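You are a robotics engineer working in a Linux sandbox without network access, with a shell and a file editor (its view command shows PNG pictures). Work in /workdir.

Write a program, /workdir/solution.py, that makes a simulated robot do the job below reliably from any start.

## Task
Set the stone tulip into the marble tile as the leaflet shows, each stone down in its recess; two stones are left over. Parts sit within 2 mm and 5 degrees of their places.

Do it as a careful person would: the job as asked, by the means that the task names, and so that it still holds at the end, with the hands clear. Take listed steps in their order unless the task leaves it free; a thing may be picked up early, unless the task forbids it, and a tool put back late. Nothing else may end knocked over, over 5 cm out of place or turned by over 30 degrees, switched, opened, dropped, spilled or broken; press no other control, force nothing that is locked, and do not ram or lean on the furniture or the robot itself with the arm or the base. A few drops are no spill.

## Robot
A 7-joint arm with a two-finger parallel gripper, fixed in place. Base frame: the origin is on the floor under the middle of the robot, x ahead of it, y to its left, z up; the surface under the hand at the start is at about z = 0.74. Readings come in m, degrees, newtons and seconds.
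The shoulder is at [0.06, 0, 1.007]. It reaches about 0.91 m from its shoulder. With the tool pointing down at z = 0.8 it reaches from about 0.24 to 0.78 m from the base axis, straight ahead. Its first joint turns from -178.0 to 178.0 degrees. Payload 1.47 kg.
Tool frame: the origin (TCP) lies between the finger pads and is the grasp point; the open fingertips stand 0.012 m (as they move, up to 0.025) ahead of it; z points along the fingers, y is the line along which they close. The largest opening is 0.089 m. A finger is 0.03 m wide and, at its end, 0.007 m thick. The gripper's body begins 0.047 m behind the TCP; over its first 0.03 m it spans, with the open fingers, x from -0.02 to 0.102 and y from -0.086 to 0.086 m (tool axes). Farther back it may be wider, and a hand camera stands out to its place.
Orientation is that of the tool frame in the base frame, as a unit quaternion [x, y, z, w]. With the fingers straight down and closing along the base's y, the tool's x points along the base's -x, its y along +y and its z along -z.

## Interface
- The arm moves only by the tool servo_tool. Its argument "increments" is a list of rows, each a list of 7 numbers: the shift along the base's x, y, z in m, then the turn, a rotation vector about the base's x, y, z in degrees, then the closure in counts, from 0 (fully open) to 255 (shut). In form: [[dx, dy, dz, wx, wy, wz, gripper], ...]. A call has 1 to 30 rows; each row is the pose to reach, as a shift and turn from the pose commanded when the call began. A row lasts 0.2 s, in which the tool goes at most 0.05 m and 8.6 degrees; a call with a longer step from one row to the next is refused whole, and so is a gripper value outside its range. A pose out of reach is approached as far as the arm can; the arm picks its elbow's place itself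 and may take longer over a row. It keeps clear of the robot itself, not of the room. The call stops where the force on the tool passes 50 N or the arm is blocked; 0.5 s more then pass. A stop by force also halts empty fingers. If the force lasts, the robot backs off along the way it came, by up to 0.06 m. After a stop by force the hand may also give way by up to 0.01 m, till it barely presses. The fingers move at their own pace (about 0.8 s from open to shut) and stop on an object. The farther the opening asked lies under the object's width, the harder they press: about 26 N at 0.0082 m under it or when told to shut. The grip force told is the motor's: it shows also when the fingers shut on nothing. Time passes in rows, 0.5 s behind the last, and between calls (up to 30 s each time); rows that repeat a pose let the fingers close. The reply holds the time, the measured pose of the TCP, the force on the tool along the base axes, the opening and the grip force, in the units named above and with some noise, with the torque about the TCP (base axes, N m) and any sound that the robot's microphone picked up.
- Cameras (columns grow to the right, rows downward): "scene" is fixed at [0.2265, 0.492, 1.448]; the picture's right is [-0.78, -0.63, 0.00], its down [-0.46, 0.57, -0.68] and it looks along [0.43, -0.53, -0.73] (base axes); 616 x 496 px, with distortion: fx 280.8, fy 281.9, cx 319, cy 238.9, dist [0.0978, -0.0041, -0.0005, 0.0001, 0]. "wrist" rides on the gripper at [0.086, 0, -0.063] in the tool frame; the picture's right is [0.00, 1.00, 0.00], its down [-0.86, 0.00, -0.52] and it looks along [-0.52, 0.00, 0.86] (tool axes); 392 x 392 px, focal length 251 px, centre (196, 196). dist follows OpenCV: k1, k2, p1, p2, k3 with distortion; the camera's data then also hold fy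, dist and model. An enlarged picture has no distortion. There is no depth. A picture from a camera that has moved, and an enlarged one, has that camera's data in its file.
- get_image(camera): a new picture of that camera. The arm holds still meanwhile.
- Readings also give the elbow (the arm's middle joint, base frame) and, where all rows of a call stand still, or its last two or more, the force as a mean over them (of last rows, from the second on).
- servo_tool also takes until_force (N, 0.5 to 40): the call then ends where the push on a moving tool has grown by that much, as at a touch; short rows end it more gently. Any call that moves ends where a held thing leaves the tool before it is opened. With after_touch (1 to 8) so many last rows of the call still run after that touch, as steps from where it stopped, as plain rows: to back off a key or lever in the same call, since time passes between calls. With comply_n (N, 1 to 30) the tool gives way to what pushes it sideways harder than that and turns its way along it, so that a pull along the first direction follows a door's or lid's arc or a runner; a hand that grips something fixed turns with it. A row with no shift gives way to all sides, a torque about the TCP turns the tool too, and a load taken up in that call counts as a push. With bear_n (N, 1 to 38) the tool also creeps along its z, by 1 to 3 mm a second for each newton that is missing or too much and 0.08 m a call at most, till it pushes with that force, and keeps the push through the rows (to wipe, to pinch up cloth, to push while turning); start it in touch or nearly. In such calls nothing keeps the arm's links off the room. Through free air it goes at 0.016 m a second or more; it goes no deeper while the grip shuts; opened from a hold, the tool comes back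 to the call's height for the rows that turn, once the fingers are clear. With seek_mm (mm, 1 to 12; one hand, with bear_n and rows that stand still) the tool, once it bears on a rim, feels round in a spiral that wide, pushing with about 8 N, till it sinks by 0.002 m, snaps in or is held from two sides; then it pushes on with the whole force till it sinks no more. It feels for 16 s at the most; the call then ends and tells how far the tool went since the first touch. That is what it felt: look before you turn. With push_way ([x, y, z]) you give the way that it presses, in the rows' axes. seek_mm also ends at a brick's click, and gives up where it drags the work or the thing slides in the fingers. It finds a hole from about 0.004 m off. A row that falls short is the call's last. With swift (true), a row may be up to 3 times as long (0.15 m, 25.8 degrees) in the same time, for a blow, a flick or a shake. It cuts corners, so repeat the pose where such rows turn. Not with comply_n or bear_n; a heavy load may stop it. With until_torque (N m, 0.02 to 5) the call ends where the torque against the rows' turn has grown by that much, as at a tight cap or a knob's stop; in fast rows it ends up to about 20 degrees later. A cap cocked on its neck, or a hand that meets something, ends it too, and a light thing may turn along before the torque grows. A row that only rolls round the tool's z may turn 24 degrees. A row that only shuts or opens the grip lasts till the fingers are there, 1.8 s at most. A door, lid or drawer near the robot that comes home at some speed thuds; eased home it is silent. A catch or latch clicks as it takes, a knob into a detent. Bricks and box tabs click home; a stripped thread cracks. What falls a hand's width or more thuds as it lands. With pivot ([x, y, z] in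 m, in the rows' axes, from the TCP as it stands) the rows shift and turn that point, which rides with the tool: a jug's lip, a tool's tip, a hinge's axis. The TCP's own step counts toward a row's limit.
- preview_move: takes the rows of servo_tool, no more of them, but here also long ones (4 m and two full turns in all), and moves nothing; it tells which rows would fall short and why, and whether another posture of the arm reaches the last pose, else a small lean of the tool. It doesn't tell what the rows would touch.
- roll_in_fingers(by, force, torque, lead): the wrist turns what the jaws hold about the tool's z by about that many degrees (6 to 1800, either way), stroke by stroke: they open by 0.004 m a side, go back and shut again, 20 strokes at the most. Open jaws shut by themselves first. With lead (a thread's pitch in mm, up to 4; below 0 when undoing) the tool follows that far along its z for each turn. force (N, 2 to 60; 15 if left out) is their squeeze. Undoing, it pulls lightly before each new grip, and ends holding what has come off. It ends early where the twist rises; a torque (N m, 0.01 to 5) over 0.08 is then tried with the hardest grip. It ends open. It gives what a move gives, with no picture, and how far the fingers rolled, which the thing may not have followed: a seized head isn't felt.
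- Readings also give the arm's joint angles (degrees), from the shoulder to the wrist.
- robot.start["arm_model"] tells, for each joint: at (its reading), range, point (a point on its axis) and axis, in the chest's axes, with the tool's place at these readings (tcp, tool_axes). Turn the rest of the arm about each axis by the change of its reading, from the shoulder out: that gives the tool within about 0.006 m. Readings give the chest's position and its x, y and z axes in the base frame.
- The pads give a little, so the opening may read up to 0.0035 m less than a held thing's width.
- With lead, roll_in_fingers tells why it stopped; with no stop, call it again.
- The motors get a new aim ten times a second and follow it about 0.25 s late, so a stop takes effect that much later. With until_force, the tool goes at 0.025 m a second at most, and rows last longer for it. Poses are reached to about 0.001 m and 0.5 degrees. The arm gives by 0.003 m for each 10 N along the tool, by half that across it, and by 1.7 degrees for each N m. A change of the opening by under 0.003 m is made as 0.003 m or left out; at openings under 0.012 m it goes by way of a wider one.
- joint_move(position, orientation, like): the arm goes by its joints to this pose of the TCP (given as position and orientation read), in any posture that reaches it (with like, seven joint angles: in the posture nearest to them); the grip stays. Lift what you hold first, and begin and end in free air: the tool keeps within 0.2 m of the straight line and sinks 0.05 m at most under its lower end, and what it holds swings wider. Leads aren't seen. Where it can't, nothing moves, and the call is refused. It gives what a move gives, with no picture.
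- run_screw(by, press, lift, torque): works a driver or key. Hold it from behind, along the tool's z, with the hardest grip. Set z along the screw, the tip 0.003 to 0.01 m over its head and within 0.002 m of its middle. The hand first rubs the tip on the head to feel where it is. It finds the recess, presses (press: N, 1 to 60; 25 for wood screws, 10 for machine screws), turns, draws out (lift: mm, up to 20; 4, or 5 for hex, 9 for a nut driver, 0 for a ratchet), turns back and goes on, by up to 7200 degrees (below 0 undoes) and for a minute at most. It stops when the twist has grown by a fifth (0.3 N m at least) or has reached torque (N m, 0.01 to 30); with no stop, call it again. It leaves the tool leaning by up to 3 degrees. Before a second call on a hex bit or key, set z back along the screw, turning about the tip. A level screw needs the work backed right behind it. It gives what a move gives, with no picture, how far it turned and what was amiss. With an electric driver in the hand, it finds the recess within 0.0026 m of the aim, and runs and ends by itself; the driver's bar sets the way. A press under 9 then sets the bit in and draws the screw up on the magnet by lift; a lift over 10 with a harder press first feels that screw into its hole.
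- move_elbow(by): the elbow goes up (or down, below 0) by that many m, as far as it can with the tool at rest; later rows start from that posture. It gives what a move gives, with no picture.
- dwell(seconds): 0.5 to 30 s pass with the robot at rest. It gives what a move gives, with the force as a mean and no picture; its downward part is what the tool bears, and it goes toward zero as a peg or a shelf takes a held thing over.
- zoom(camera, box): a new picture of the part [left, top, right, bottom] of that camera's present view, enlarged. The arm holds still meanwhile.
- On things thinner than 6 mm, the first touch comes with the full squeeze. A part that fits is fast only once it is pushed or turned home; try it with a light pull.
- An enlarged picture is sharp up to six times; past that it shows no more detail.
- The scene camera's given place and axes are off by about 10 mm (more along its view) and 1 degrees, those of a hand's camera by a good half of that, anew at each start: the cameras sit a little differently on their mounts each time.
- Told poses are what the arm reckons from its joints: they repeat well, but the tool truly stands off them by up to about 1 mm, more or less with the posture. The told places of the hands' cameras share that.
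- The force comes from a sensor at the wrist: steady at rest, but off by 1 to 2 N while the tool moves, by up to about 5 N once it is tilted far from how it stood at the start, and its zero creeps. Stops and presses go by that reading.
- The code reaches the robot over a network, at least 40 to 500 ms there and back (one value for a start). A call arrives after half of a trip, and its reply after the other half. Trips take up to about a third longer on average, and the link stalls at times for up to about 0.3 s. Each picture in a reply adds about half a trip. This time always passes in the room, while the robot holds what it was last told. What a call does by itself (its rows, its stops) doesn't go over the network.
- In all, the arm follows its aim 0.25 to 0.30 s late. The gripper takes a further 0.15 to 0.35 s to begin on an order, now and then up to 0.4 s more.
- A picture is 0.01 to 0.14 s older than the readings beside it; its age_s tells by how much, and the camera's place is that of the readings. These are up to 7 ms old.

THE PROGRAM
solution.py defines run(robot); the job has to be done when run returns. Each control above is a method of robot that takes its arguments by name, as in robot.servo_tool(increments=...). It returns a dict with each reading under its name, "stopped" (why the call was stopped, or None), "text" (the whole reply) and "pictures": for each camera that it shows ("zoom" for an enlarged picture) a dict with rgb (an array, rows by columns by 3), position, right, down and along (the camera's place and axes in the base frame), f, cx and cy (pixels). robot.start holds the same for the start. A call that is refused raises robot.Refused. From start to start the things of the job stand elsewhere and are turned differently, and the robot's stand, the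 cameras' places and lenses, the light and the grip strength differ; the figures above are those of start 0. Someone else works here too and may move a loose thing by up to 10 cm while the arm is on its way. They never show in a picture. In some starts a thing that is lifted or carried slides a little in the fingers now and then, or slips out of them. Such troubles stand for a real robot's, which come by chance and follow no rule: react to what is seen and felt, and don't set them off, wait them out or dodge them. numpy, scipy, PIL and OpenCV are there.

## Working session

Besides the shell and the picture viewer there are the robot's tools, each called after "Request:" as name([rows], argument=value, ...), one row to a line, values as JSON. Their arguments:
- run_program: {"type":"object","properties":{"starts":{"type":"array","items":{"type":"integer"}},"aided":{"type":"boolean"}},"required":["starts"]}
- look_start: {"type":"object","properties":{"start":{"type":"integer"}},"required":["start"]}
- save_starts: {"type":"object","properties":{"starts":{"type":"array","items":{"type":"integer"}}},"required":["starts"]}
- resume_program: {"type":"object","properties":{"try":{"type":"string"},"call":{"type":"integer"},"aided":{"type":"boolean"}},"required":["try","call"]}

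Start 0 reads:
t: 0.0
position: [0.4401, 0.0195, 1.0442]
orientation: [0.0, 1.0, 0.0, -0.001]
ft_force: [0.0, 0.0, 0.0]
moment: [0.0, 0.0, 0.0]
width: 0.0887
grip_force: 0.1
joint angles: [80.9, -44.7, -55.6, 120.9, -35.4, 88.7, -144.3]
elbow: [0.073, -0.1902, 1.2358]
chest position: [0.0001, 0.0, 1.007]
chest axes: [[1.0, -0.0002, 0.0], [0.0002, 1.0, 0.0], [0.0, 0.0, 1.0]]
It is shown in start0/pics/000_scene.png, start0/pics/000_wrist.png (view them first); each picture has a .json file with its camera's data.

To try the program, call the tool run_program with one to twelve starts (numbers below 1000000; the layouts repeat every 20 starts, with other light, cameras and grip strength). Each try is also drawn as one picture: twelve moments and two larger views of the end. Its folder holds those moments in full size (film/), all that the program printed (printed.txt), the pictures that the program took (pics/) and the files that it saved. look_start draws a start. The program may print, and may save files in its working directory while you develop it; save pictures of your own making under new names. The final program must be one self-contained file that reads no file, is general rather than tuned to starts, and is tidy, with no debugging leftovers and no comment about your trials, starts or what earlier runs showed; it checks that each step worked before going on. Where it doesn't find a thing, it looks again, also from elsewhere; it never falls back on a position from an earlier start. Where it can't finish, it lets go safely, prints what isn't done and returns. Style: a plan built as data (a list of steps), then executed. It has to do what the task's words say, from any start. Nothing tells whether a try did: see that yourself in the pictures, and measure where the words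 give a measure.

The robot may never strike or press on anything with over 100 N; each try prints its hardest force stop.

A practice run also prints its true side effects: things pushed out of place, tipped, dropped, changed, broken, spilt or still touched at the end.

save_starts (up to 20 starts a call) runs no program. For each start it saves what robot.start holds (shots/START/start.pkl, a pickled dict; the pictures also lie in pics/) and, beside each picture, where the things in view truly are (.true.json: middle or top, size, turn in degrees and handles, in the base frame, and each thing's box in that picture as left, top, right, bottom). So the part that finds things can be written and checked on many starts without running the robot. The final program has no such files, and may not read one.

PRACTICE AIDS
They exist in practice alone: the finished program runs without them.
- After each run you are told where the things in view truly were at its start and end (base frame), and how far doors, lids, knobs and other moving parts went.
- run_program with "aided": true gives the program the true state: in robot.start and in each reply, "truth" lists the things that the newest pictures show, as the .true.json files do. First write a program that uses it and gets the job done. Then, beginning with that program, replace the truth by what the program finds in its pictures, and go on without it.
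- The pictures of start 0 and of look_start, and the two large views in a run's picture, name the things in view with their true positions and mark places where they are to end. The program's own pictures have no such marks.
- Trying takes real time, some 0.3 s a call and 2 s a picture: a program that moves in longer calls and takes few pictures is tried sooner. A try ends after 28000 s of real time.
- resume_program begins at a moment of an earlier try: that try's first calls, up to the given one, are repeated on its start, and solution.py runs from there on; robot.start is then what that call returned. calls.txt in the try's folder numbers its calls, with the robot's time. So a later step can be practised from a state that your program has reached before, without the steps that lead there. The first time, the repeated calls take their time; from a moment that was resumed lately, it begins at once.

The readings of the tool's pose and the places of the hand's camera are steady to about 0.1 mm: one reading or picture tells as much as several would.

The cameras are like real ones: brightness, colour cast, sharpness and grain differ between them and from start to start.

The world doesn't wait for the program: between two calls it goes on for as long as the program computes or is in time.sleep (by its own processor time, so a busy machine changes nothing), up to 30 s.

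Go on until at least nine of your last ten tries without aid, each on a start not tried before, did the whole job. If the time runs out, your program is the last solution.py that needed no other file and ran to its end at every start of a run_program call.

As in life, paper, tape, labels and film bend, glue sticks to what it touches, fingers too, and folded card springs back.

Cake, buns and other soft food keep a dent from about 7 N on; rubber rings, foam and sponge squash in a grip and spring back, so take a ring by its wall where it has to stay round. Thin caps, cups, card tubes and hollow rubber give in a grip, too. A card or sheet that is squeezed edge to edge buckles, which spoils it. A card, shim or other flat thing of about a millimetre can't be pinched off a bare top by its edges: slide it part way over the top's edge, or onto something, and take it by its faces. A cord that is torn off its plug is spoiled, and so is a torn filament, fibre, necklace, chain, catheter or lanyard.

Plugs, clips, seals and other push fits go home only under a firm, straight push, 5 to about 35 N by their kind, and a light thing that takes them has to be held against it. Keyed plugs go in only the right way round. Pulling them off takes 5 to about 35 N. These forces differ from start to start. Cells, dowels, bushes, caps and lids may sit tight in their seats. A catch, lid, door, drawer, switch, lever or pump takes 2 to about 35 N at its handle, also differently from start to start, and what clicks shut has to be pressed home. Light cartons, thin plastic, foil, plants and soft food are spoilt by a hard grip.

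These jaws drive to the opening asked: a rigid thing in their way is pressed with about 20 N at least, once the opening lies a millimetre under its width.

View /workdir/start0/pics/000_scene.png

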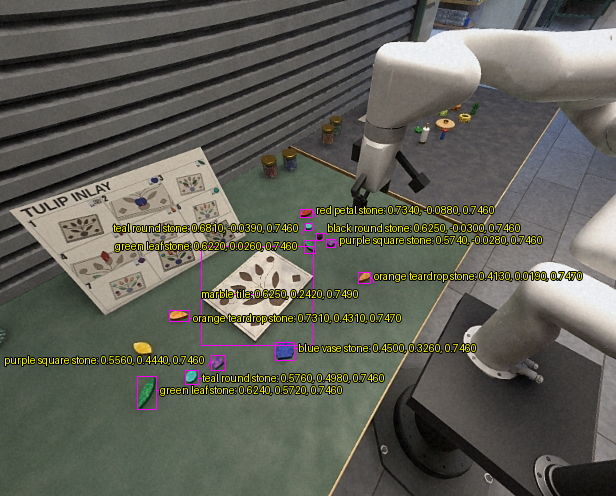

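View /workdir/start0/pics/000_wrist.png

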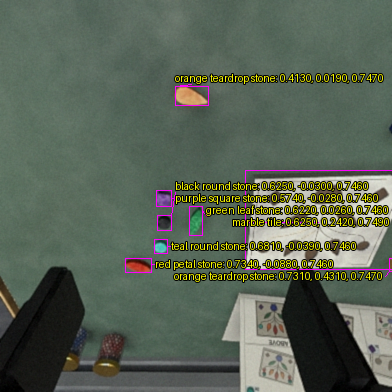

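```bash
cd /workdir; ls -laR . | head -50; cat start0/pics/*.json; nproc; free -g; python -c "import cv2, scipy, numpy; print(cv2.__version__, scipy.__version__, numpy.__version__)"
```

```text
.:
total 16
drwxr-xr-x  4 agent agent 4096 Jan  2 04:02 .
drwxr-xr-x 22 root  root  4096 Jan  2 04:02 ..
drwxr-xr-x  2 agent agent 4096 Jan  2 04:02 pics
drwxr-xr-x  3 agent agent 4096 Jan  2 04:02 start0

./pics:
total 8
drwxr-xr-x 2 agent agent 4096 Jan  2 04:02 .
drwxr-xr-x 4 agent agent 4096 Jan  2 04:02 ..

./start0:
total 12
drwxr-xr-x 3 agent agent 4096 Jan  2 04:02 .
drwxr-xr-x 4 agent agent 4096 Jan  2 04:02 ..
drwxr-xr-x 2 agent agent 4096 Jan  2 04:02 pics

./start0/pics:
total 752
drwxr-xr-x 2 agent agent   4096 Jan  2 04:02 .
drwxr-xr-x 3 agent agent   4096 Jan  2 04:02 ..
-rw-r--r-- 1 agent agent    276 Jan  1  1970 000_scene.json
-rw-r--r-- 1 agent agent 523058 Jan  1  1970 000_scene.png
-rw-r--r-- 1 agent agent    192 Jan  1  1970 000_wrist.json
-rw-r--r-- 1 agent agent 229028 Jan  1  1970 000_wrist.png
{"position": [0.2265, 0.492, 1.448], "right": [-0.7751, -0.6318, 0.0], "down": [-0.4624, 0.5673, -0.6814], "along": [0.4306, -0.5282, -0.7319], "f": 280.8, "cx": 319.0, "cy": 238.9, "fy": 281.9, "dist": [0.0978, -0.0041, -0.0005, 0.0001, 0], "model": "radial", "age_s": 0.104}{"position": [0.3541, 0.0186, 1.1072], "right": [0.0005, 1.0, 0.0003], "down": [0.8568, -0.0007, 0.5157], "along": [0.5157, 0.0, -0.8568], "f": 251.0, "cx": 196.0, "cy": 196.0, "age_s": 0.019}2
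               total        used        free      shared  buff/cache   available
Mem:               3           0           3           0           0           3
Swap:              0           0           0
4.12.0 1.16.1 2.3.5
```

Request:
save_starts(starts=[0,1,2,3,4,5,6,7,8,9,10,11,12,13,14,15,16,17,18,19])

```text
shots/0: start.pkl, pics/000_scene.true.json, pics/000_wrist.true.json
shots/1: start.pkl, pics/000_scene.true.json, pics/000_wrist.true.json
shots/2: start.pkl, pics/000_scene.true.json, pics/000_wrist.true.json
shots/3: start.pkl, pics/000_scene.true.json, pics/000_wrist.true.json
shots/4: start.pkl, pics/000_scene.true.json, pics/000_wrist.true.json
shots/5: start.pkl, pics/000_scene.true.json, pics/000_wrist.true.json
shots/6: start.pkl, pics/000_scene.true.json, pics/000_wrist.true.json
shots/7: start.pkl, pics/000_scene.true.json, pics/000_wrist.true.json
shots/8: start.pkl, pics/000_scene.true.json, pics/000_wrist.true.json
shots/9: start.pkl, pics/000_scene.true.json, pics/000_wrist.true.json
shots/10: start.pkl, pics/000_scene.true.json, pics/000_wrist.true.json
shots/11: start.pkl, pics/000_scene.true.json, pics/000_wrist.true.json
shots/12: start.pkl, pics/000_scene.true.json, pics/000_wrist.true.json
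shots/13: start.pkl, pics/000_scene.true.json, pics/000_wrist.true.json
shots/14: start.pkl, pics/000_scene.true.json, pics/000_wrist.true.json
shots/15: start.pkl, pics/000_scene.true.json, pics/000_wrist.true.json
shots/16: start.pkl, pics/000_scene.true.json, pics/000_wrist.true.json
shots/17: start.pkl, pics/000_scene.true.json, pics/000_wrist.true.json
shots/18: start.pkl, pics/000_scene.true.json, pics/000_wrist.true.json
shots/19: start.pkl, pics/000_scene.true.json, pics/000_wrist.true.json
```

Request:
look_start(start=1)

```text
t: 0.0
position: [0.428, 0.1031, 1.0722]
orientation: [0.001, 1.0, 0.0, 0.0]
ft_force: [0.0, 0.0, 0.0]
moment: [0.0, 0.0, 0.0]
width: 0.0888
grip_force: 0.1
joint angles: [88.7, -38.5, -52.5, 116.7, -29.6, 89.3, -136.3]
elbow: [0.0982, -0.158, 1.256]
chest position: [-0.0001, 0.0, 1.0069]
chest axes: [[1.0, -0.0002, 0.0], [0.0002, 1.0, 0.0], [0.0, 0.0, 1.0]]
pictures: runs/002_start1/pics/000_scene.png, runs/002_start1/pics/000_wrist.png
```

```bash
cd /workdir; ls -R shots/0; cat shots/0/pics/000_scene.true.json; echo; cat shots/0/pics/000_wrist.true.json; python -c "
import pickle
d=pickle.load(open('shots/0/start.pkl','rb'))
for k,v in d.items():
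    if k!='pictures': print(k,v)
for k,v in d['pictures'].items(): print(k,{a:b for a,b in v.items() if a!='rgb'})
"
```

```text
shots/0:
pics
start.pkl

shots/0/pics:
000_scene.json
000_scene.png
000_scene.true.json
000_wrist.json
000_wrist.png
000_wrist.true.json
{"time_s": 0.0, "things": [{"name": "marble tile", "centre": [0.625, 0.242, 0.749], "size": [0.24, 0.2, 0.018], "yaw": -87.0, "tilt": 0, "foot_top_z": [0.74, 0.758], "box": [201, 246, 313, 345]}, {"name": "blue vase stone", "centre": [0.45, 0.326, 0.746], "size": [0.044, 0.036, 0.013], "yaw": 45.0, "tilt": 0, "foot_top_z": [0.74, 0.753], "box": [275, 342, 294, 360]}, {"name": "green leaf stone", "centre": [0.622, 0.026, 0.746], "size": [0.02, 0.058, 0.013], "yaw": 75.0, "tilt": 0, "foot_top_z": [0.74, 0.753], "box": [304, 240, 315, 253]}, {"name": "green leaf stone", "centre": [0.624, 0.572, 0.746], "size": [0.02, 0.058, 0.013], "yaw": -146.0, "tilt": 0, "foot_top_z": [0.74, 0.753], "box": [137, 376, 156, 409]}, {"name": "red petal stone", "centre": [0.734, -0.088, 0.746], "size": [0.024, 0.052, 0.013], "yaw": -20.0, "tilt": 0, "foot_top_z": [0.74, 0.753], "box": [300, 209, 312, 217]}, {"name": "orange teardrop stone", "centre": [0.731, 0.431, 0.747], "size": [0.022, 0.044, 0.013], "yaw": 129.0, "tilt": 0, "foot_top_z": [0.74, 0.753], "box": [169, 310, 189, 321]}, {"name": "orange teardrop stone", "centre": [0.413, 0.019, 0.747], "size": [0.022, 0.044, 0.013], "yaw": -14.0, "tilt": 0, "foot_top_z": [0.74, 0.753], "box": [358, 272, 370, 283]}, {"name": "teal round stone", "centre": [0.681, -0.039, 0.746], "size": [0.024, 0.024, 0.013], "yaw": 118.0, "tilt": 0, "foot_top_z": [0.74, 0.753], "box": [305, 223, 312, 230]}, {"name": "teal round stone", "centre": [0.576, 0.498, 0.746], "size": [0.024, 0.024, 0.013],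 "yaw": -105.0, "tilt": 0, "foot_top_z": [0.74, 0.753], "box": [185, 370, 198, 384]}, {"name": "purple square stone", "centre": [0.556, 0.444, 0.746], "size": [0.022, 0.022, 0.013], "yaw": 82.0, "tilt": 0, "foot_top_z": [0.74, 0.753], "box": [211, 355, 225, 370]}, {"name": "purple square stone", "centre": [0.574, -0.028, 0.746], "size": [0.022, 0.022, 0.013], "yaw": 172.0, "tilt": 0, "foot_top_z": [0.74, 0.753], "box": [326, 239, 335, 247]}, {"name": "black round stone", "centre": [0.625, -0.03, 0.746], "size": [0.024, 0.024, 0.013], "yaw": -90.0, "tilt": 0, "foot_top_z": [0.74, 0.753], "box": [316, 233, 323, 240]}]}
{"time_s": 0.0, "things": [{"name": "marble tile", "centre": [0.625, 0.242, 0.749], "size": [0.24, 0.2, 0.018], "yaw": -87.0, "tilt": 0, "foot_top_z": [0.74, 0.758], "box": [245, 170, 392, 269]}, {"name": "blue vase stone", "centre": [0.45, 0.326, 0.746], "size": [0.044, 0.036, 0.013], "yaw": 45.0, "tilt": 0, "foot_top_z": [0.74, 0.753]}, {"name": "green leaf stone", "centre": [0.622, 0.026, 0.746], "size": [0.02, 0.058, 0.013], "yaw": 75.0, "tilt": 0, "foot_top_z": [0.74, 0.753], "box": [189, 206, 202, 235]}, {"name": "green leaf stone", "centre": [0.624, 0.572, 0.746], "size": [0.02, 0.058, 0.013], "yaw": -146.0, "tilt": 0, "foot_top_z": [0.74, 0.753]}, {"name": "red petal stone", "centre": [0.734, -0.088, 0.746], "size": [0.024, 0.052, 0.013], "yaw": -20.0, "tilt": 0, "foot_top_z": [0.74, 0.753], "box": [125, 258, 151, 272]}, {"name": "orange teardrop stone", "centre": [0.731, 0.431, 0.747], "size": [0.022, 0.044, 0.013], "yaw": 129.0, "tilt": 0, "foot_top_z": [0.74, 0.753], "box": [389, 258, 392, 271]}, {"name": "orange teardrop stone", "centre": [0.413, 0.019, 0.747], "size": [0.022, 0.044, 0.013], "yaw": -14.0, "tilt": 0, "foot_top_z": [0.74, 0.753], "box":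 [175, 86, 208, 105]}, {"name": "teal round stone", "centre": [0.681, -0.039, 0.746], "size": [0.024, 0.024, 0.013], "yaw": 118.0, "tilt": 0, "foot_top_z": [0.74, 0.753], "box": [154, 239, 167, 253]}, {"name": "teal round stone", "centre": [0.576, 0.498, 0.746], "size": [0.024, 0.024, 0.013], "yaw": -105.0, "tilt": 0, "foot_top_z": [0.74, 0.753]}, {"name": "purple square stone", "centre": [0.556, 0.444, 0.746], "size": [0.022, 0.022, 0.013], "yaw": 82.0, "tilt": 0, "foot_top_z": [0.74, 0.753]}, {"name": "purple square stone", "centre": [0.574, -0.028, 0.746], "size": [0.022, 0.022, 0.013], "yaw": 172.0, "tilt": 0, "foot_top_z": [0.74, 0.753], "box": [156, 190, 171, 206]}, {"name": "black round stone", "centre": [0.625, -0.03, 0.746], "size": [0.024, 0.024, 0.013], "yaw": -90.0, "tilt": 0, "foot_top_z": [0.74, 0.753], "box": [157, 215, 171, 230]}]}stopped None
text t: 0.0
position: [0.4401, 0.0195, 1.0442]
orientation: [0.0, 1.0, 0.0, -0.001]
ft_force: [0.0, 0.0, 0.0]
moment: [0.0, 0.0, 0.0]
width: 0.0887
grip_force: 0.1
joint angles: [80.9, -44.7, -55.6, 120.9, -35.4, 88.7, -144.3]
elbow: [0.073, -0.1902, 1.2358]
chest position: [0.0001, 0.0, 1.007]
chest axes: [[1.0, -0.0002, 0.0], [0.0002, 1.0, 0.0], [0.0, 0.0, 1.0]]
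t 0.0
position [0.4401, 0.0195, 1.0442]
orientation [0.0, 1.0, 0.0, -0.001]
ft_force [0.0, 0.0, 0.0]
moment [0.0, 0.0, 0.0]
width 0.0887
grip_force 0.1
joint angles [80.9, -44.7, -55.6, 120.9, -35.4, 88.7, -144.3]
elbow [0.073, -0.1902, 1.2358]
chest position [0.0001, 0.0, 1.007]
chest axes [[1.0, -0.0002, 0.0], [0.0002, 1.0, 0.0], [0.0, 0.0, 1.0]]
arm_model {'at': [80.85, -44.71, -55.59, 120.89, -35.42, 88.68, -144.26], 'range': [[-175.0, 175.0], [-116.0, 118.0], [-175.0, 175.0], [-3.0, 181.0], [-175.0, 175.0], [-95.0, 178.0], [-175.0, 175.0]], 'point': [[0.06, 0.0, 0.0], [0.06, 0.0, 0.0], [0.0272, -0.2035, 0.2082], [0.0733, -0.1896, 0.2291], [0.3787, -0.0251, 0.2841], [0.3787, -0.0251, 0.2841], [0.4402, 0.0193, 0.187]], 'axis': [[0.0, 0.0, 1.0], [-0.9873, 0.159, 0.0], [-0.1119, -0.6946, 0.7106], [-0.4647, 0.6687, 0.5805], [0.8112, 0.5842, -0.0236], [-0.5844, 0.8115, 0.0012], [-0.0013, 0.0006, -1.0]], 'slides': [False, False, False, False, False, False, False], 'tcp': [0.4401, 0.0194, 0.0372], 'tool_axes': [[-1.0, -0.0003, 0.0013], [-0.0003, 1.0, 0.0006], [-0.0013, 0.0006, -1.0]]}
scene {'position': array([0.2265, 0.492 , 1.448 ]), 'right': array([-0.7751, -0.6318,  0.    ]), 'down': array([-0.4624,  0.5673, -0.6814]), 'along': array([ 0.4306, -0.5282, -0.7319]), 'f': 280.8, 'cx': 319.0, 'cy': 238.9, 'fy': 281.9, 'dist': array([ 0.0978, -0.0041, -0.0005,  0.0001,  0.    ]), 'model': 'radial', 'age_s': 0.104}
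wrist {'position': array([0.3541, 0.0186, 1.1072]), 'right': array([5.e-04, 1.e+00, 3.e-04]), 'down': array([ 8.568e-01, -7.000e-04,  5.157e-01]), 'along': array([ 0.5157,  0.    , -0.8568]), 'f': 251.0, 'cx': 196.0, 'cy': 196.0, 'age_s': 0.019}
```

View /workdir/runs/002_start1/pics/000_scene.png

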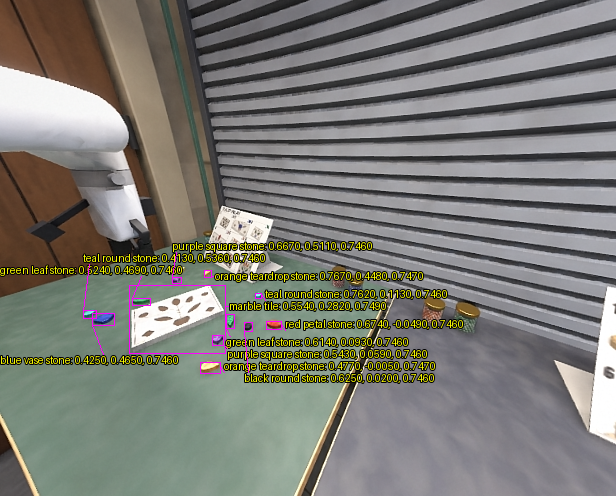

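View /workdir/runs/002_start1/pics/000_wrist.png

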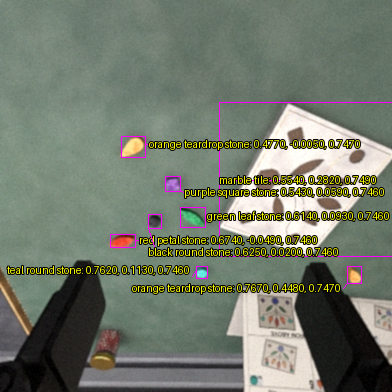

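```bash
cd /workdir; mkdir -p dev v; cat > dev/mont.py <<'E'
import sys, cv2, numpy as np
def mont(files, cols, out, size=None, labels=None):
    ims=[cv2.imread(f) if isinstance(f,str) else f for f in files]
    if size: ims=[cv2.resize(i,size,interpolation=cv2.INTER_AREA) for i in ims]
    h=max(i.shape[0] for i in ims); w=max(i.shape[1] for i in ims)
    rows=(len(ims)+cols-1)//cols
    M=np.zeros((rows*h,cols*w,3),np.uint8)
    for k,i in enumerate(ims):
        i=i.copy()
        cv2.putText(i,str(labels[k] if labels else k),(4,16),0,0.55,(0,255,255),2)
        M[k//cols*h:k//cols*h+i.shape[0],k%cols*w:k%cols*w+i.shape[1]]=i
    cv2.imwrite(out,M)
E
python -c "
import sys; sys.path.insert(0,'dev')
from mont import *
mont([f'shots/{i}/pics/000_wrist.png' for i in range(20)],5,'v/w.png')
mont([f'shots/{i}/pics/000_scene.png' for i in range(20)],4,'v/s.png',(462,372))
import json,pickle
for i in range(20):
    T=json.load(open(f'shots/{i}/pics/000_scene.true.json'))['things']
    d=pickle.load(open(f'shots/{i}/start.pkl','rb'))
    print(i,d['position'],d['pictures']['wrist']['f'],d['pictures']['wrist']['rgb'].shape,len(T),d['chest position'],[ (t['centre'],t['yaw'],t['size']) for t in T if 'tile' in t['name']], sorted(set(t['name'] for t in T)-set(t['name'] for t in json.load(open(f'shots/0/pics/000_scene.true.json'))['things'])))
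    P=np.array([t['centre'] for t in T]); print('    ',P.min(0),P.max(0), np.hypot(P[:,0],P[:,1]).max().round(3))
"
```

```text
0 [0.4401, 0.0195, 1.0442] 251.0 (392, 392, 3) 12 [0.0001, 0.0, 1.007] [([0.625, 0.242, 0.749], -87.0, [0.24, 0.2, 0.018])] []
     [ 0.413 -0.088  0.746] [0.734 0.572 0.749] 0.849
1 [0.428, 0.1031, 1.0722] 251.0 (392, 392, 3) 12 [-0.0001, 0.0, 1.0069] [([0.554, 0.282, 0.749], -21.0, [0.24, 0.2, 0.018])] []
     [ 0.413 -0.049  0.746] [0.767 0.536 0.749] 0.888
2 [0.4622, 0.0236, 0.9974] 251.0 (392, 392, 3) 12 [-0.0001, -0.0002, 1.0069] [([0.515, 0.27, 0.749], -101.0, [0.24, 0.2, 0.018])] []
     [ 0.348 -0.037  0.746] [0.722 0.641 0.749] 0.877
3 [0.4314, -0.1666, 1.0209] 251.0 (392, 392, 3) 12 [0.0, -0.0002, 1.007] [([0.606, 0.199, 0.749], 91.0, [0.24, 0.2, 0.018])] []
     [ 0.421 -0.08   0.746] [0.77  0.542 0.749] 0.823
4 [0.4077, 0.2187, 1.0702] 251.0 (392, 392, 3) 11 [-0.0002, 0.0001, 1.0069] [([0.687, 0.101, 0.749], -91.0, [0.24, 0.2, 0.018])] []
     [ 0.403 -0.22   0.746] [0.789 0.436 0.749] 0.805
5 [0.1764, 0.3149, 1.0015] 251.0 (392, 392, 3) 11 [0.0, -0.0001, 1.007] [([0.589, 0.26, 0.749], -1.0, [0.24, 0.2, 0.018])] []
     [0.366 0.012 0.746] [0.893 0.544 0.749] 0.893
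6 [0.4626, -0.2615, 1.0777] 251.0 (392, 392, 3) 12 [-0.0001, 0.0001, 1.0069] [([0.499, 0.171, 0.749], -169.0, [0.24, 0.2, 0.018])] []
     [ 0.475 -0.219  0.746] [0.772 0.516 0.749] 0.895
7 [0.4389, -0.1489, 0.9882] 251.0 (392, 392, 3) 12 [0.0, -0.0001, 1.007] [([0.538, 0.043, 0.749], -1.0, [0.24, 0.2, 0.018])] []
     [ 0.424 -0.379  0.746] [0.84  0.352 0.749] 0.887
8 [0.479, 0.0205, 1.0321] 251.0 (392, 392, 3) 12 [0.0, 0.0, 1.0069] [([0.622, 0.295, 0.749], 0.0, [0.24, 0.2, 0.018])] []
     [ 0.467 -0.034  0.746] [0.771 0.54  0.749] 0.851
9 [0.4478, -0.2617, 1.067] 251.0 (392, 392, 3) 11 [-0.0, -0.0, 1.007] [([0.424, 0.188, 0.749], -136.0, [0.24, 0.2, 0.018])] []
     [ 0.424 -0.141  0.746] [0.754 0.517 0.749] 0.783
10 [0.3958, 0.2394, 1.0395] 251.0 (392, 392, 3) 11 [0.0, -0.0001, 1.007] [([0.532, 0.233, 0.749], -179.0, [0.24, 0.2, 0.018])] []
     [ 0.455 -0.182  0.746] [0.819 0.536 0.749] 0.821
11 [0.3595, 0.2846, 0.981] 251.0 (392, 392, 3) 12 [0.0, 0.0, 1.007] [([0.635, 0.304, 0.749], -93.0, [0.24, 0.2, 0.018])] []
     [ 0.39  -0.006  0.746] [0.746 0.592 0.749] 0.904
12 [0.401, 0.1496, 1.0288] 251.0 (392, 392, 3) 12 [0.0001, 0.0, 1.007] [([0.431, 0.289, 0.749], -160.0, [0.24, 0.2, 0.018])] []
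     [ 0.431 -0.055  0.746] [0.731 0.622 0.749] 0.884
13 [0.3708, 0.2791, 1.0699] 251.0 (392, 392, 3) 11 [-0.0002, 0.0001, 1.007] [([0.396, 0.161, 0.749], -149.0, [0.24, 0.2, 0.018])] []
     [ 0.396 -0.088  0.746] [0.865 0.499 0.749] 0.869
14 [0.477, -0.2411, 0.9943] 251.0 (392, 392, 3) 12 [-0.0, 0.0001, 1.0071] [([0.506, 0.135, 0.749], -163.0, [0.24, 0.2, 0.018])] []
     [ 0.482 -0.26   0.746] [0.814 0.399 0.749] 0.855
15 [0.4638, 0.264, 1.0138] 251.0 (392, 392, 3) 12 [0.0, -0.0, 1.0072] [([0.395, 0.16, 0.749], 110.0, [0.24, 0.2, 0.018])] ['yellow petal stone']
     [ 0.395 -0.078  0.746] [0.742 0.444 0.749] 0.839
16 [0.4396, -0.1448, 1.0452] 251.0 (392, 392, 3) 12 [0.0001, -0.0002, 1.0071] [([0.447, 0.276, 0.749], -5.0, [0.24, 0.2, 0.018])] []
     [ 0.447 -0.129  0.746] [0.788 0.488 0.749] 0.86
17 [0.4504, -0.104, 0.9906] 251.0 (392, 392, 3) 12 [-0.0001, -0.0001, 1.0071] [([0.498, 0.284, 0.749], 177.0, [0.24, 0.2, 0.018])] []
     [0.395 0.002 0.746] [0.758 0.562 0.749] 0.853
18 [0.4382, 0.3053, 1.0057] 251.0 (392, 392, 3) 12 [-0.0, -0.0, 1.0072] [([0.467, 0.231, 0.749], -176.0, [0.24, 0.2, 0.018])] ['yellow petal stone']
     [ 0.423 -0.108  0.746] [0.72  0.584 0.749] 0.902
19 [0.4404, -0.034, 1.0776] 251.0 (392, 392, 3) 12 [0.0001, 0.0, 1.0068] [([0.643, 0.225, 0.749], 92.0, [0.24, 0.2, 0.018])] []
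     [ 0.442 -0.219  0.746] [0.8   0.492 0.749] 0.886
```

View /workdir/v/w.png

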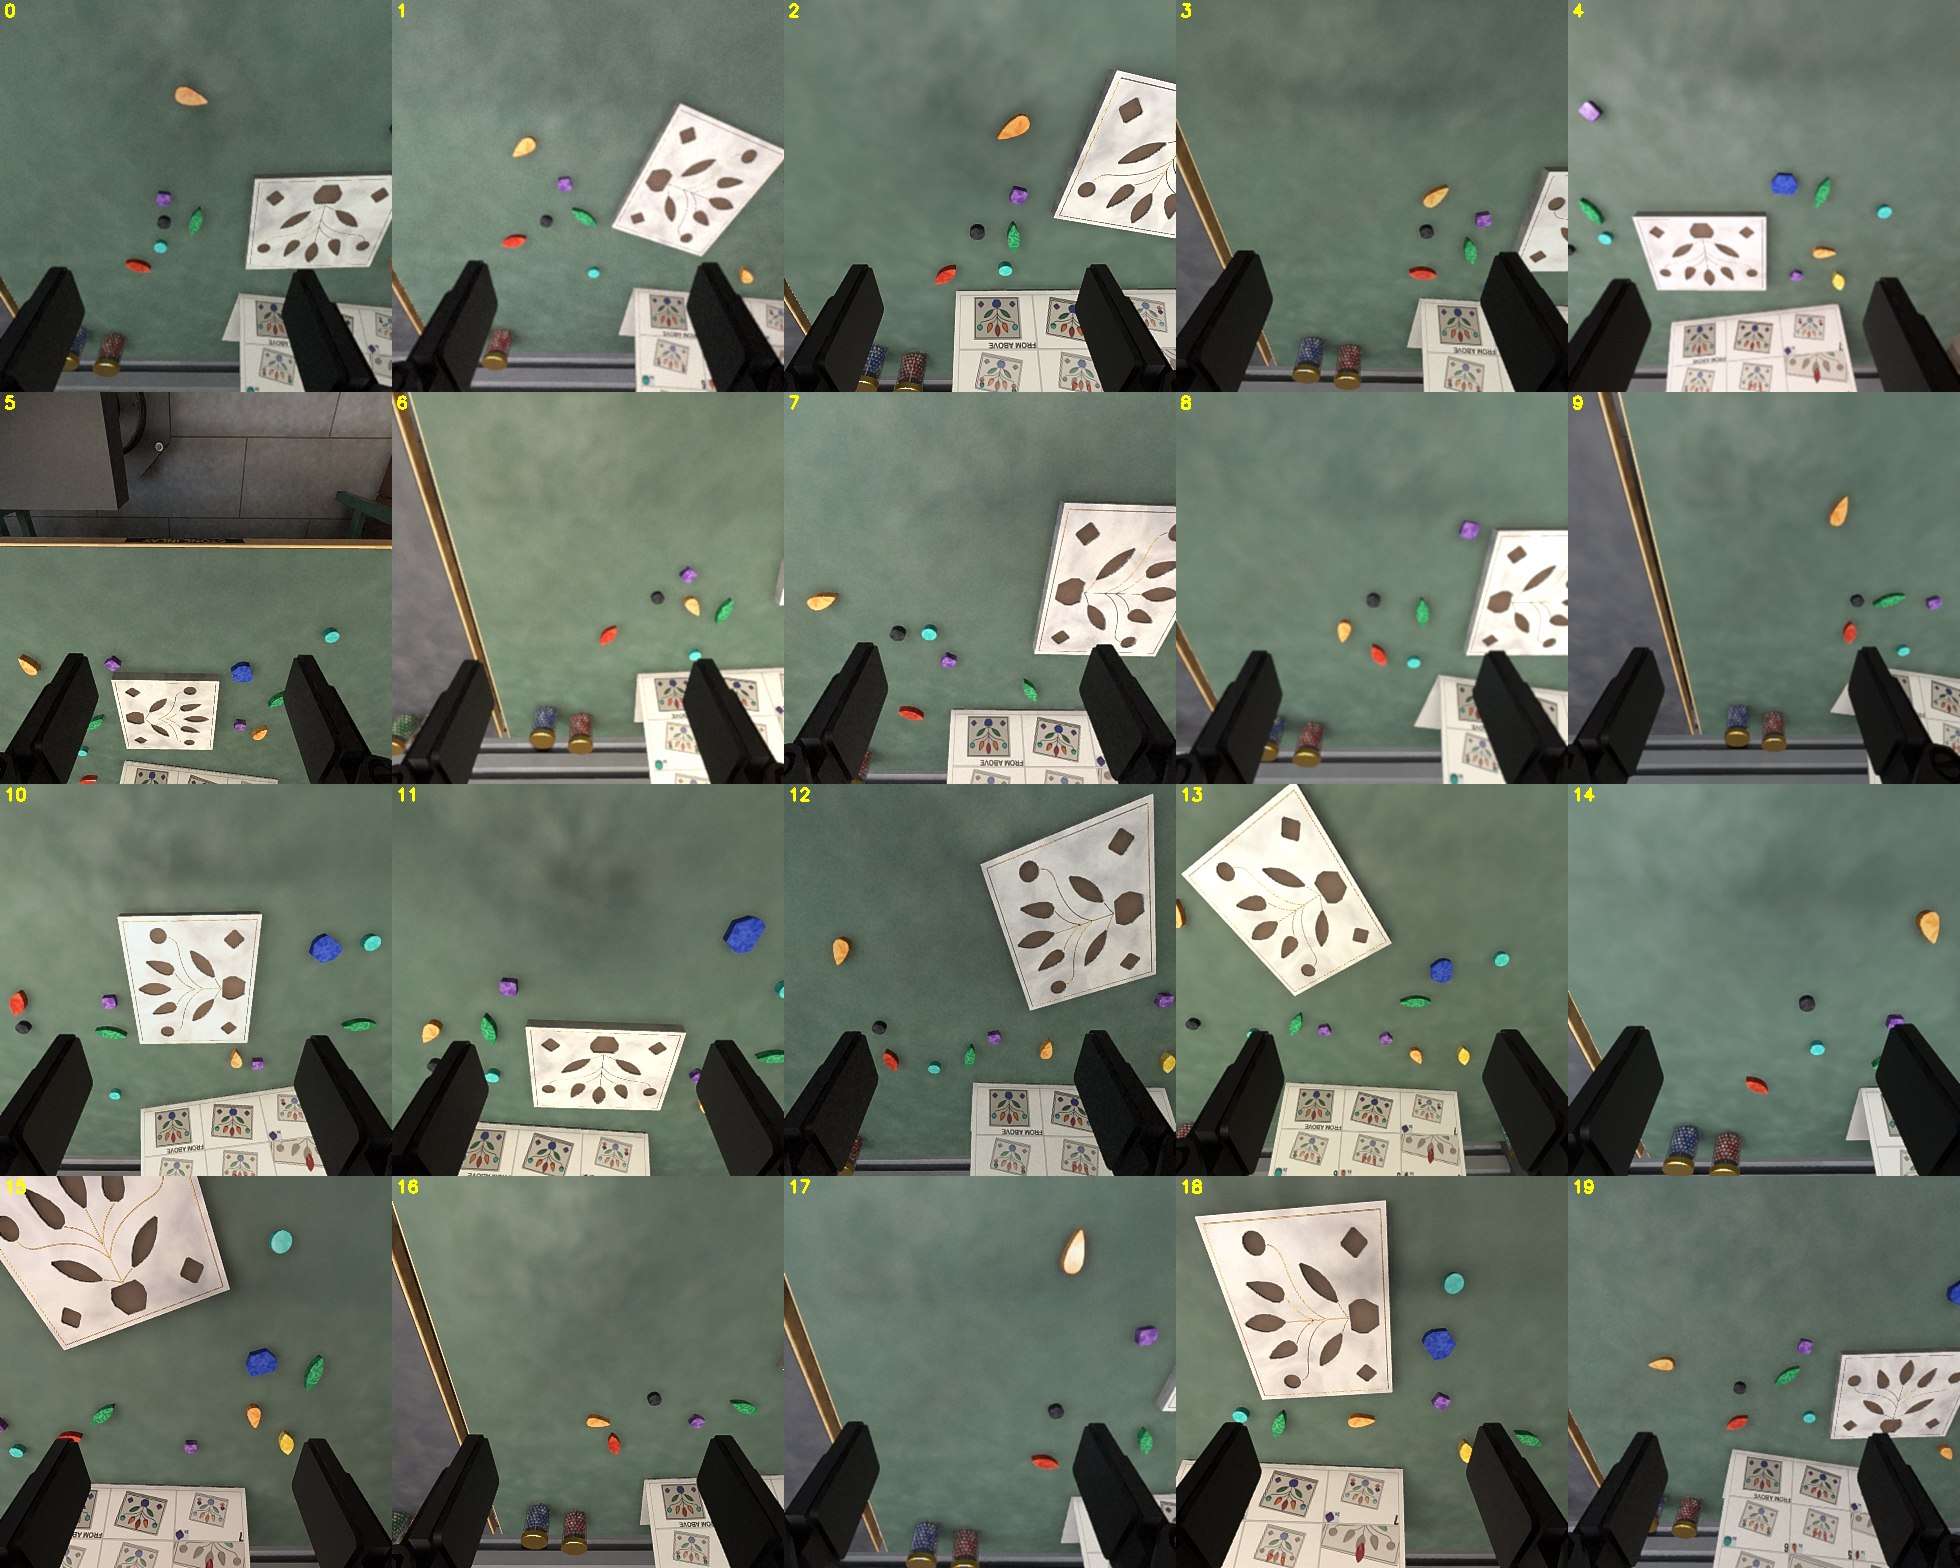

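View /workdir/v/s.png

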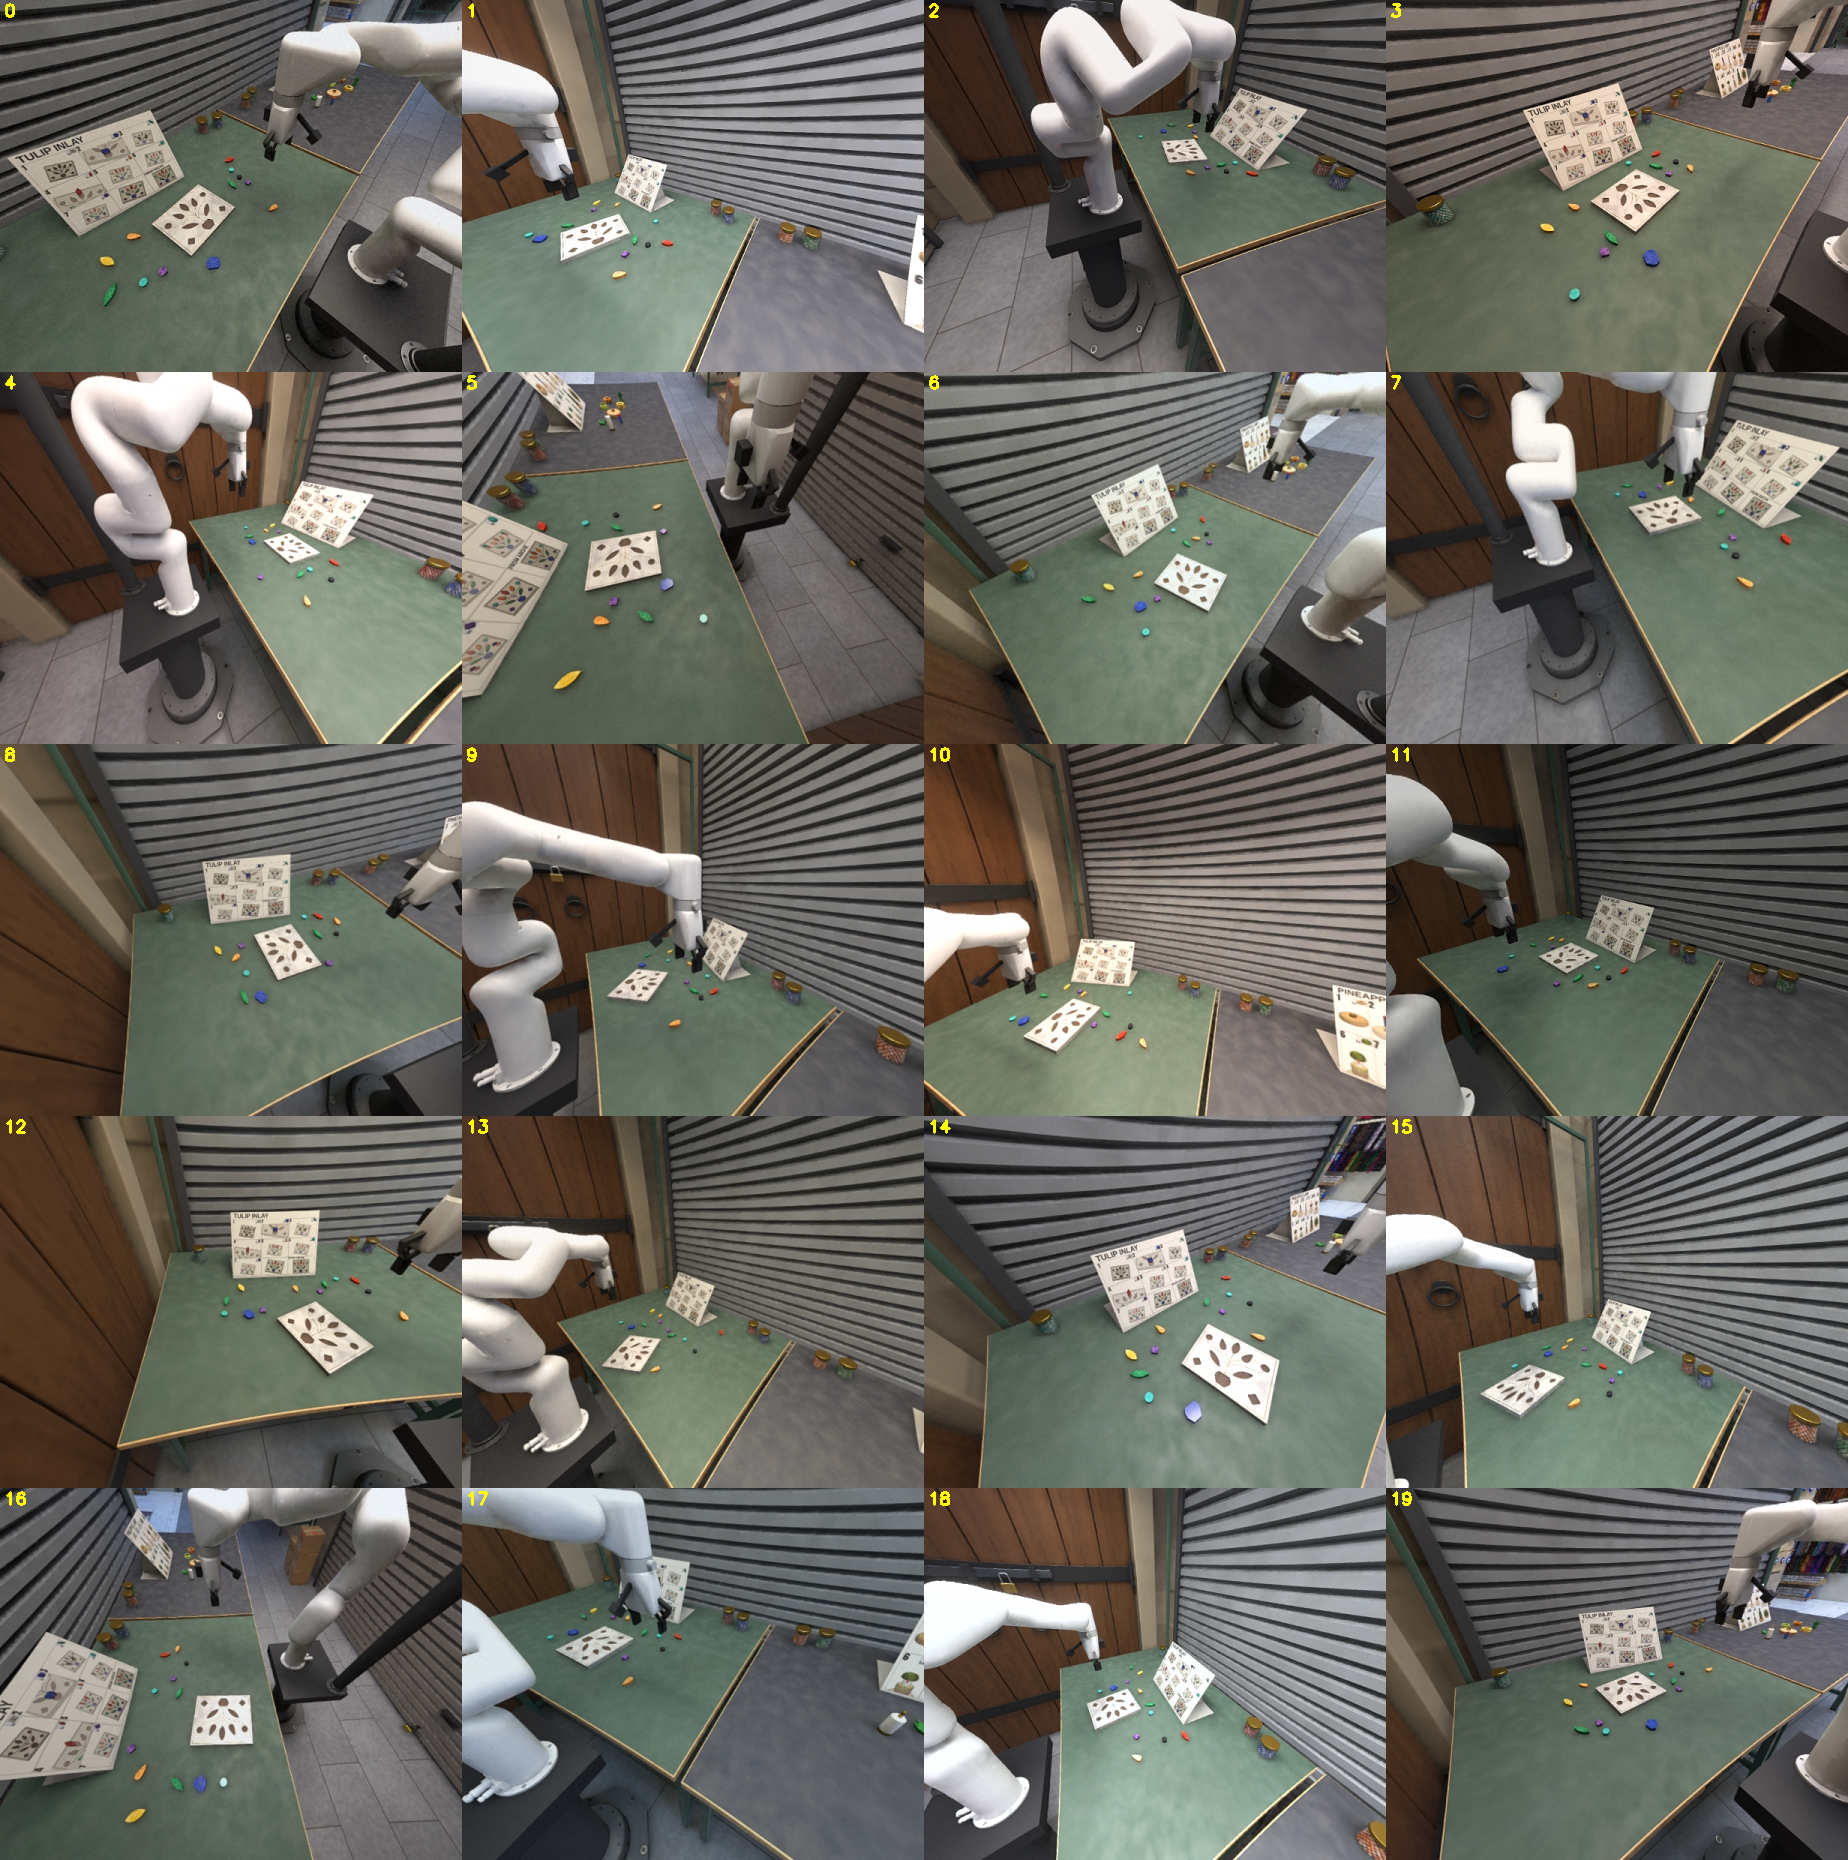

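```bash
cd /workdir; cat > dev/truth.py <<'E'
import json, numpy as np
def things(i):
    T=[]
    for c in ('scene','wrist'):
        for t in json.load(open(f'/workdir/shots/{i}/pics/000_{c}.true.json'))['things']:
            if not any(u['name']==t['name'] and u['centre']==t['centre'] for u in T): T.append(t)
    return T
if __name__=='__main__':
    for i in range(20):
        T=things(i)
        s=''
        for t in T:
            r=np.hypot(t['centre'][0]-0.06,t['centre'][1])
            s+=f" {t['name'][:3]}:{r:.2f}"+('*' if r>0.72 else ' ')
        S=np.array([t['centre'][:2] for t in T if 'stone' in t['name']])
        D=np.linalg.norm(S[:,None]-S[None],axis=2)+np.eye(len(S))
        print(i,s,'mind %.3f'%D.min(), set(t['tilt'] for t in T))
E
python dev/truth.py
cat > solution.py <<'E'
import numpy as np, pickle
from scipy.spatial.transform import Rotation as Rot
def run(robot):
    st=robot.start
    P=np.array(st['position']); R=Rot.from_quat(st['orientation'])
    def go(p,Rn,g=0):
        nonlocal P,R
        d=np.array(p)-P; w=(Rn*R.inv()).as_rotvec(degrees=True)
        n=int(max(np.ceil(np.linalg.norm(d)/0.04),np.ceil(np.linalg.norm(w)/7),1))
        rows=[[*(d*k/n),*(w*k/n),g] for k in range(1,n+1)]
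        r=robot.servo_tool(increments=[[float(v) for v in x] for x in rows+rows[-1:]])
        print(r['text']); print(r.keys(), list(r['pictures'].keys()))
        P=np.array(p); R=Rn
        return r
    down=Rot.from_quat([0,1,0,0])
    go([0.55,0.22,1.0],Rot.from_euler('y',-25,degrees=True)*down)
    r=robot.get_image(camera='wrist'); print(r['text'], r.keys())
    go([0.58,0.22,0.95],Rot.from_euler('z',180,degrees=True)*down) if 0 else None
    r=robot.zoom(camera='wrist',box=[96,96,296,296]); print(r['text']); print({k:(v if k!='rgb' else v.shape) for k,v in r['pictures']['zoom'].items()})
    r=robot.zoom(camera='scene',box=[0,140,250,320]); print(r['text']); print({k:(v if k!='rgb' else v.shape) for k,v in r['pictures']['zoom'].items()})
    r=robot.zoom(camera='scene',box=[10,170,130,270])
    r=robot.zoom(camera='scene',box=[100,140,240,250])
    go([0.68,0.24,0.93],Rot.from_euler('y',30,degrees=True)*down) if 0 else None
    go([0.52,0.24,0.95],Rot.from_euler('y',20,degrees=True)*down)
    r=robot.get_image(camera='wrist')
    r=robot.zoom(camera='wrist',box=[96,96,296,296])
    print(robot.preview_move(increments=[[0.35,0,-0.19,0,-20,0,0]])['text'])
    print(dir(robot))
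E
```

```text
0  mar:0.61  blu:0.51  gre:0.56  gre:0.80* red:0.68  ora:0.80* ora:0.35  tea:0.62  tea:0.72  pur:0.67  pur:0.51  bla:0.57  mind 0.051 {0}
1  mar:0.57  blu:0.59  gre:0.56  gre:0.66  red:0.62  ora:0.84* ora:0.42  tea:0.71  tea:0.64  pur:0.79* pur:0.49  bla:0.57  mind 0.072 {0}
2  mar:0.53  blu:0.72* gre:0.58  gre:0.84* red:0.66  ora:0.73* ora:0.40  tea:0.65  tea:0.60  pur:0.80* pur:0.50  bla:0.57  mind 0.059 {0}
3  mar:0.58  blu:0.50  gre:0.61  gre:0.62  red:0.67  ora:0.77* ora:0.50  tea:0.71  tea:0.70  pur:0.63  pur:0.54  bla:0.57  mind 0.049 {0}
4  mar:0.64  blu:0.53  gre:0.53  gre:0.58  red:0.74* ora:0.71  ora:0.48  tea:0.59  tea:0.68  pur:0.75* pur:0.34  mind 0.063 {0}
5  mar:0.59  blu:0.57  gre:0.57  gre:0.68  red:0.83* ora:0.76* ora:0.38  tea:0.68  tea:0.62  pur:0.70  pur:0.41  mind 0.058 {0}
6  mar:0.47  blu:0.64  gre:0.60  gre:0.85* red:0.69  ora:0.69  ora:0.59  tea:0.71  tea:0.62  pur:0.58  pur:0.52  bla:0.58  mind 0.064 {0}
7  mar:0.48  blu:0.53  gre:0.71  gre:0.57  red:0.83* ora:0.66  ora:0.63  tea:0.61  tea:0.46  pur:0.65  pur:0.66  bla:0.63  mind 0.051 {0}
8  mar:0.63  blu:0.63  gre:0.60  gre:0.69  red:0.69  ora:0.79* ora:0.63  tea:0.72  tea:0.72  pur:0.80* pur:0.47  bla:0.57  mind 0.062 {0}
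9  mar:0.41  blu:0.58  gre:0.56  gre:0.72* red:0.65  ora:0.73* ora:0.42  tea:0.70  tea:0.69  pur:0.57  bla:0.57  mind 0.059 {0}
10  mar:0.53  blu:0.60  gre:0.58  gre:0.77* red:0.51  ora:0.72  ora:0.55  tea:0.76* tea:0.64  pur:0.75* pur:0.51  mind 0.047 {0}
11  mar:0.65  blu:0.58  gre:0.50  gre:0.81* red:0.65  ora:0.86* ora:0.49  tea:0.60  tea:0.69  pur:0.76* pur:0.44  bla:0.57  mind 0.079 {0}
12  mar:0.47  blu:0.72  gre:0.65  gre:0.84* red:0.65  ora:0.68  ora:0.42  tea:0.67  tea:0.80* pur:0.69  pur:0.62  bla:0.57  mind 0.063 {0}
13  mar:0.37  blu:0.60  gre:0.58  gre:0.63  red:0.81* ora:0.76* ora:0.34  tea:0.59  tea:0.65  pur:0.68  pur:0.61  mind 0.058 {0}
14  mar:0.47  blu:0.53  gre:0.69  gre:0.71  red:0.80* ora:0.73* ora:0.45  tea:0.68  tea:0.65  pur:0.70  pur:0.60  bla:0.59  mind 0.071 {0}
15  mar:0.37  blu:0.61  gre:0.60  gre:0.68  red:0.65  ora:0.70  ora:0.44  tea:0.69  tea:0.50  pur:0.72  pur:0.62  yel:0.79* mind 0.064 {0}
16  mar:0.48  blu:0.67  gre:0.60  gre:0.73* red:0.68  ora:0.80* ora:0.63  tea:0.70  tea:0.63  pur:0.81* pur:0.62  bla:0.57  mind 0.068 {0}
17  mar:0.52  blu:0.65  gre:0.66  gre:0.81* red:0.68  ora:0.79* ora:0.34  tea:0.65  tea:0.63  pur:0.79* pur:0.45  bla:0.57  mind 0.081 {0}
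18  mar:0.47  blu:0.60  gre:0.61  gre:0.86* red:0.67  ora:0.65  ora:0.44  tea:0.58  tea:0.55  pur:0.69  pur:0.46  yel:0.82* mind 0.064 {0}
19  mar:0.62  blu:0.47  gre:0.54  gre:0.70  red:0.66  ora:0.83* ora:0.56  tea:0.64  tea:0.61  pur:0.65  pur:0.48  bla:0.57  mind 0.050 {0}
```

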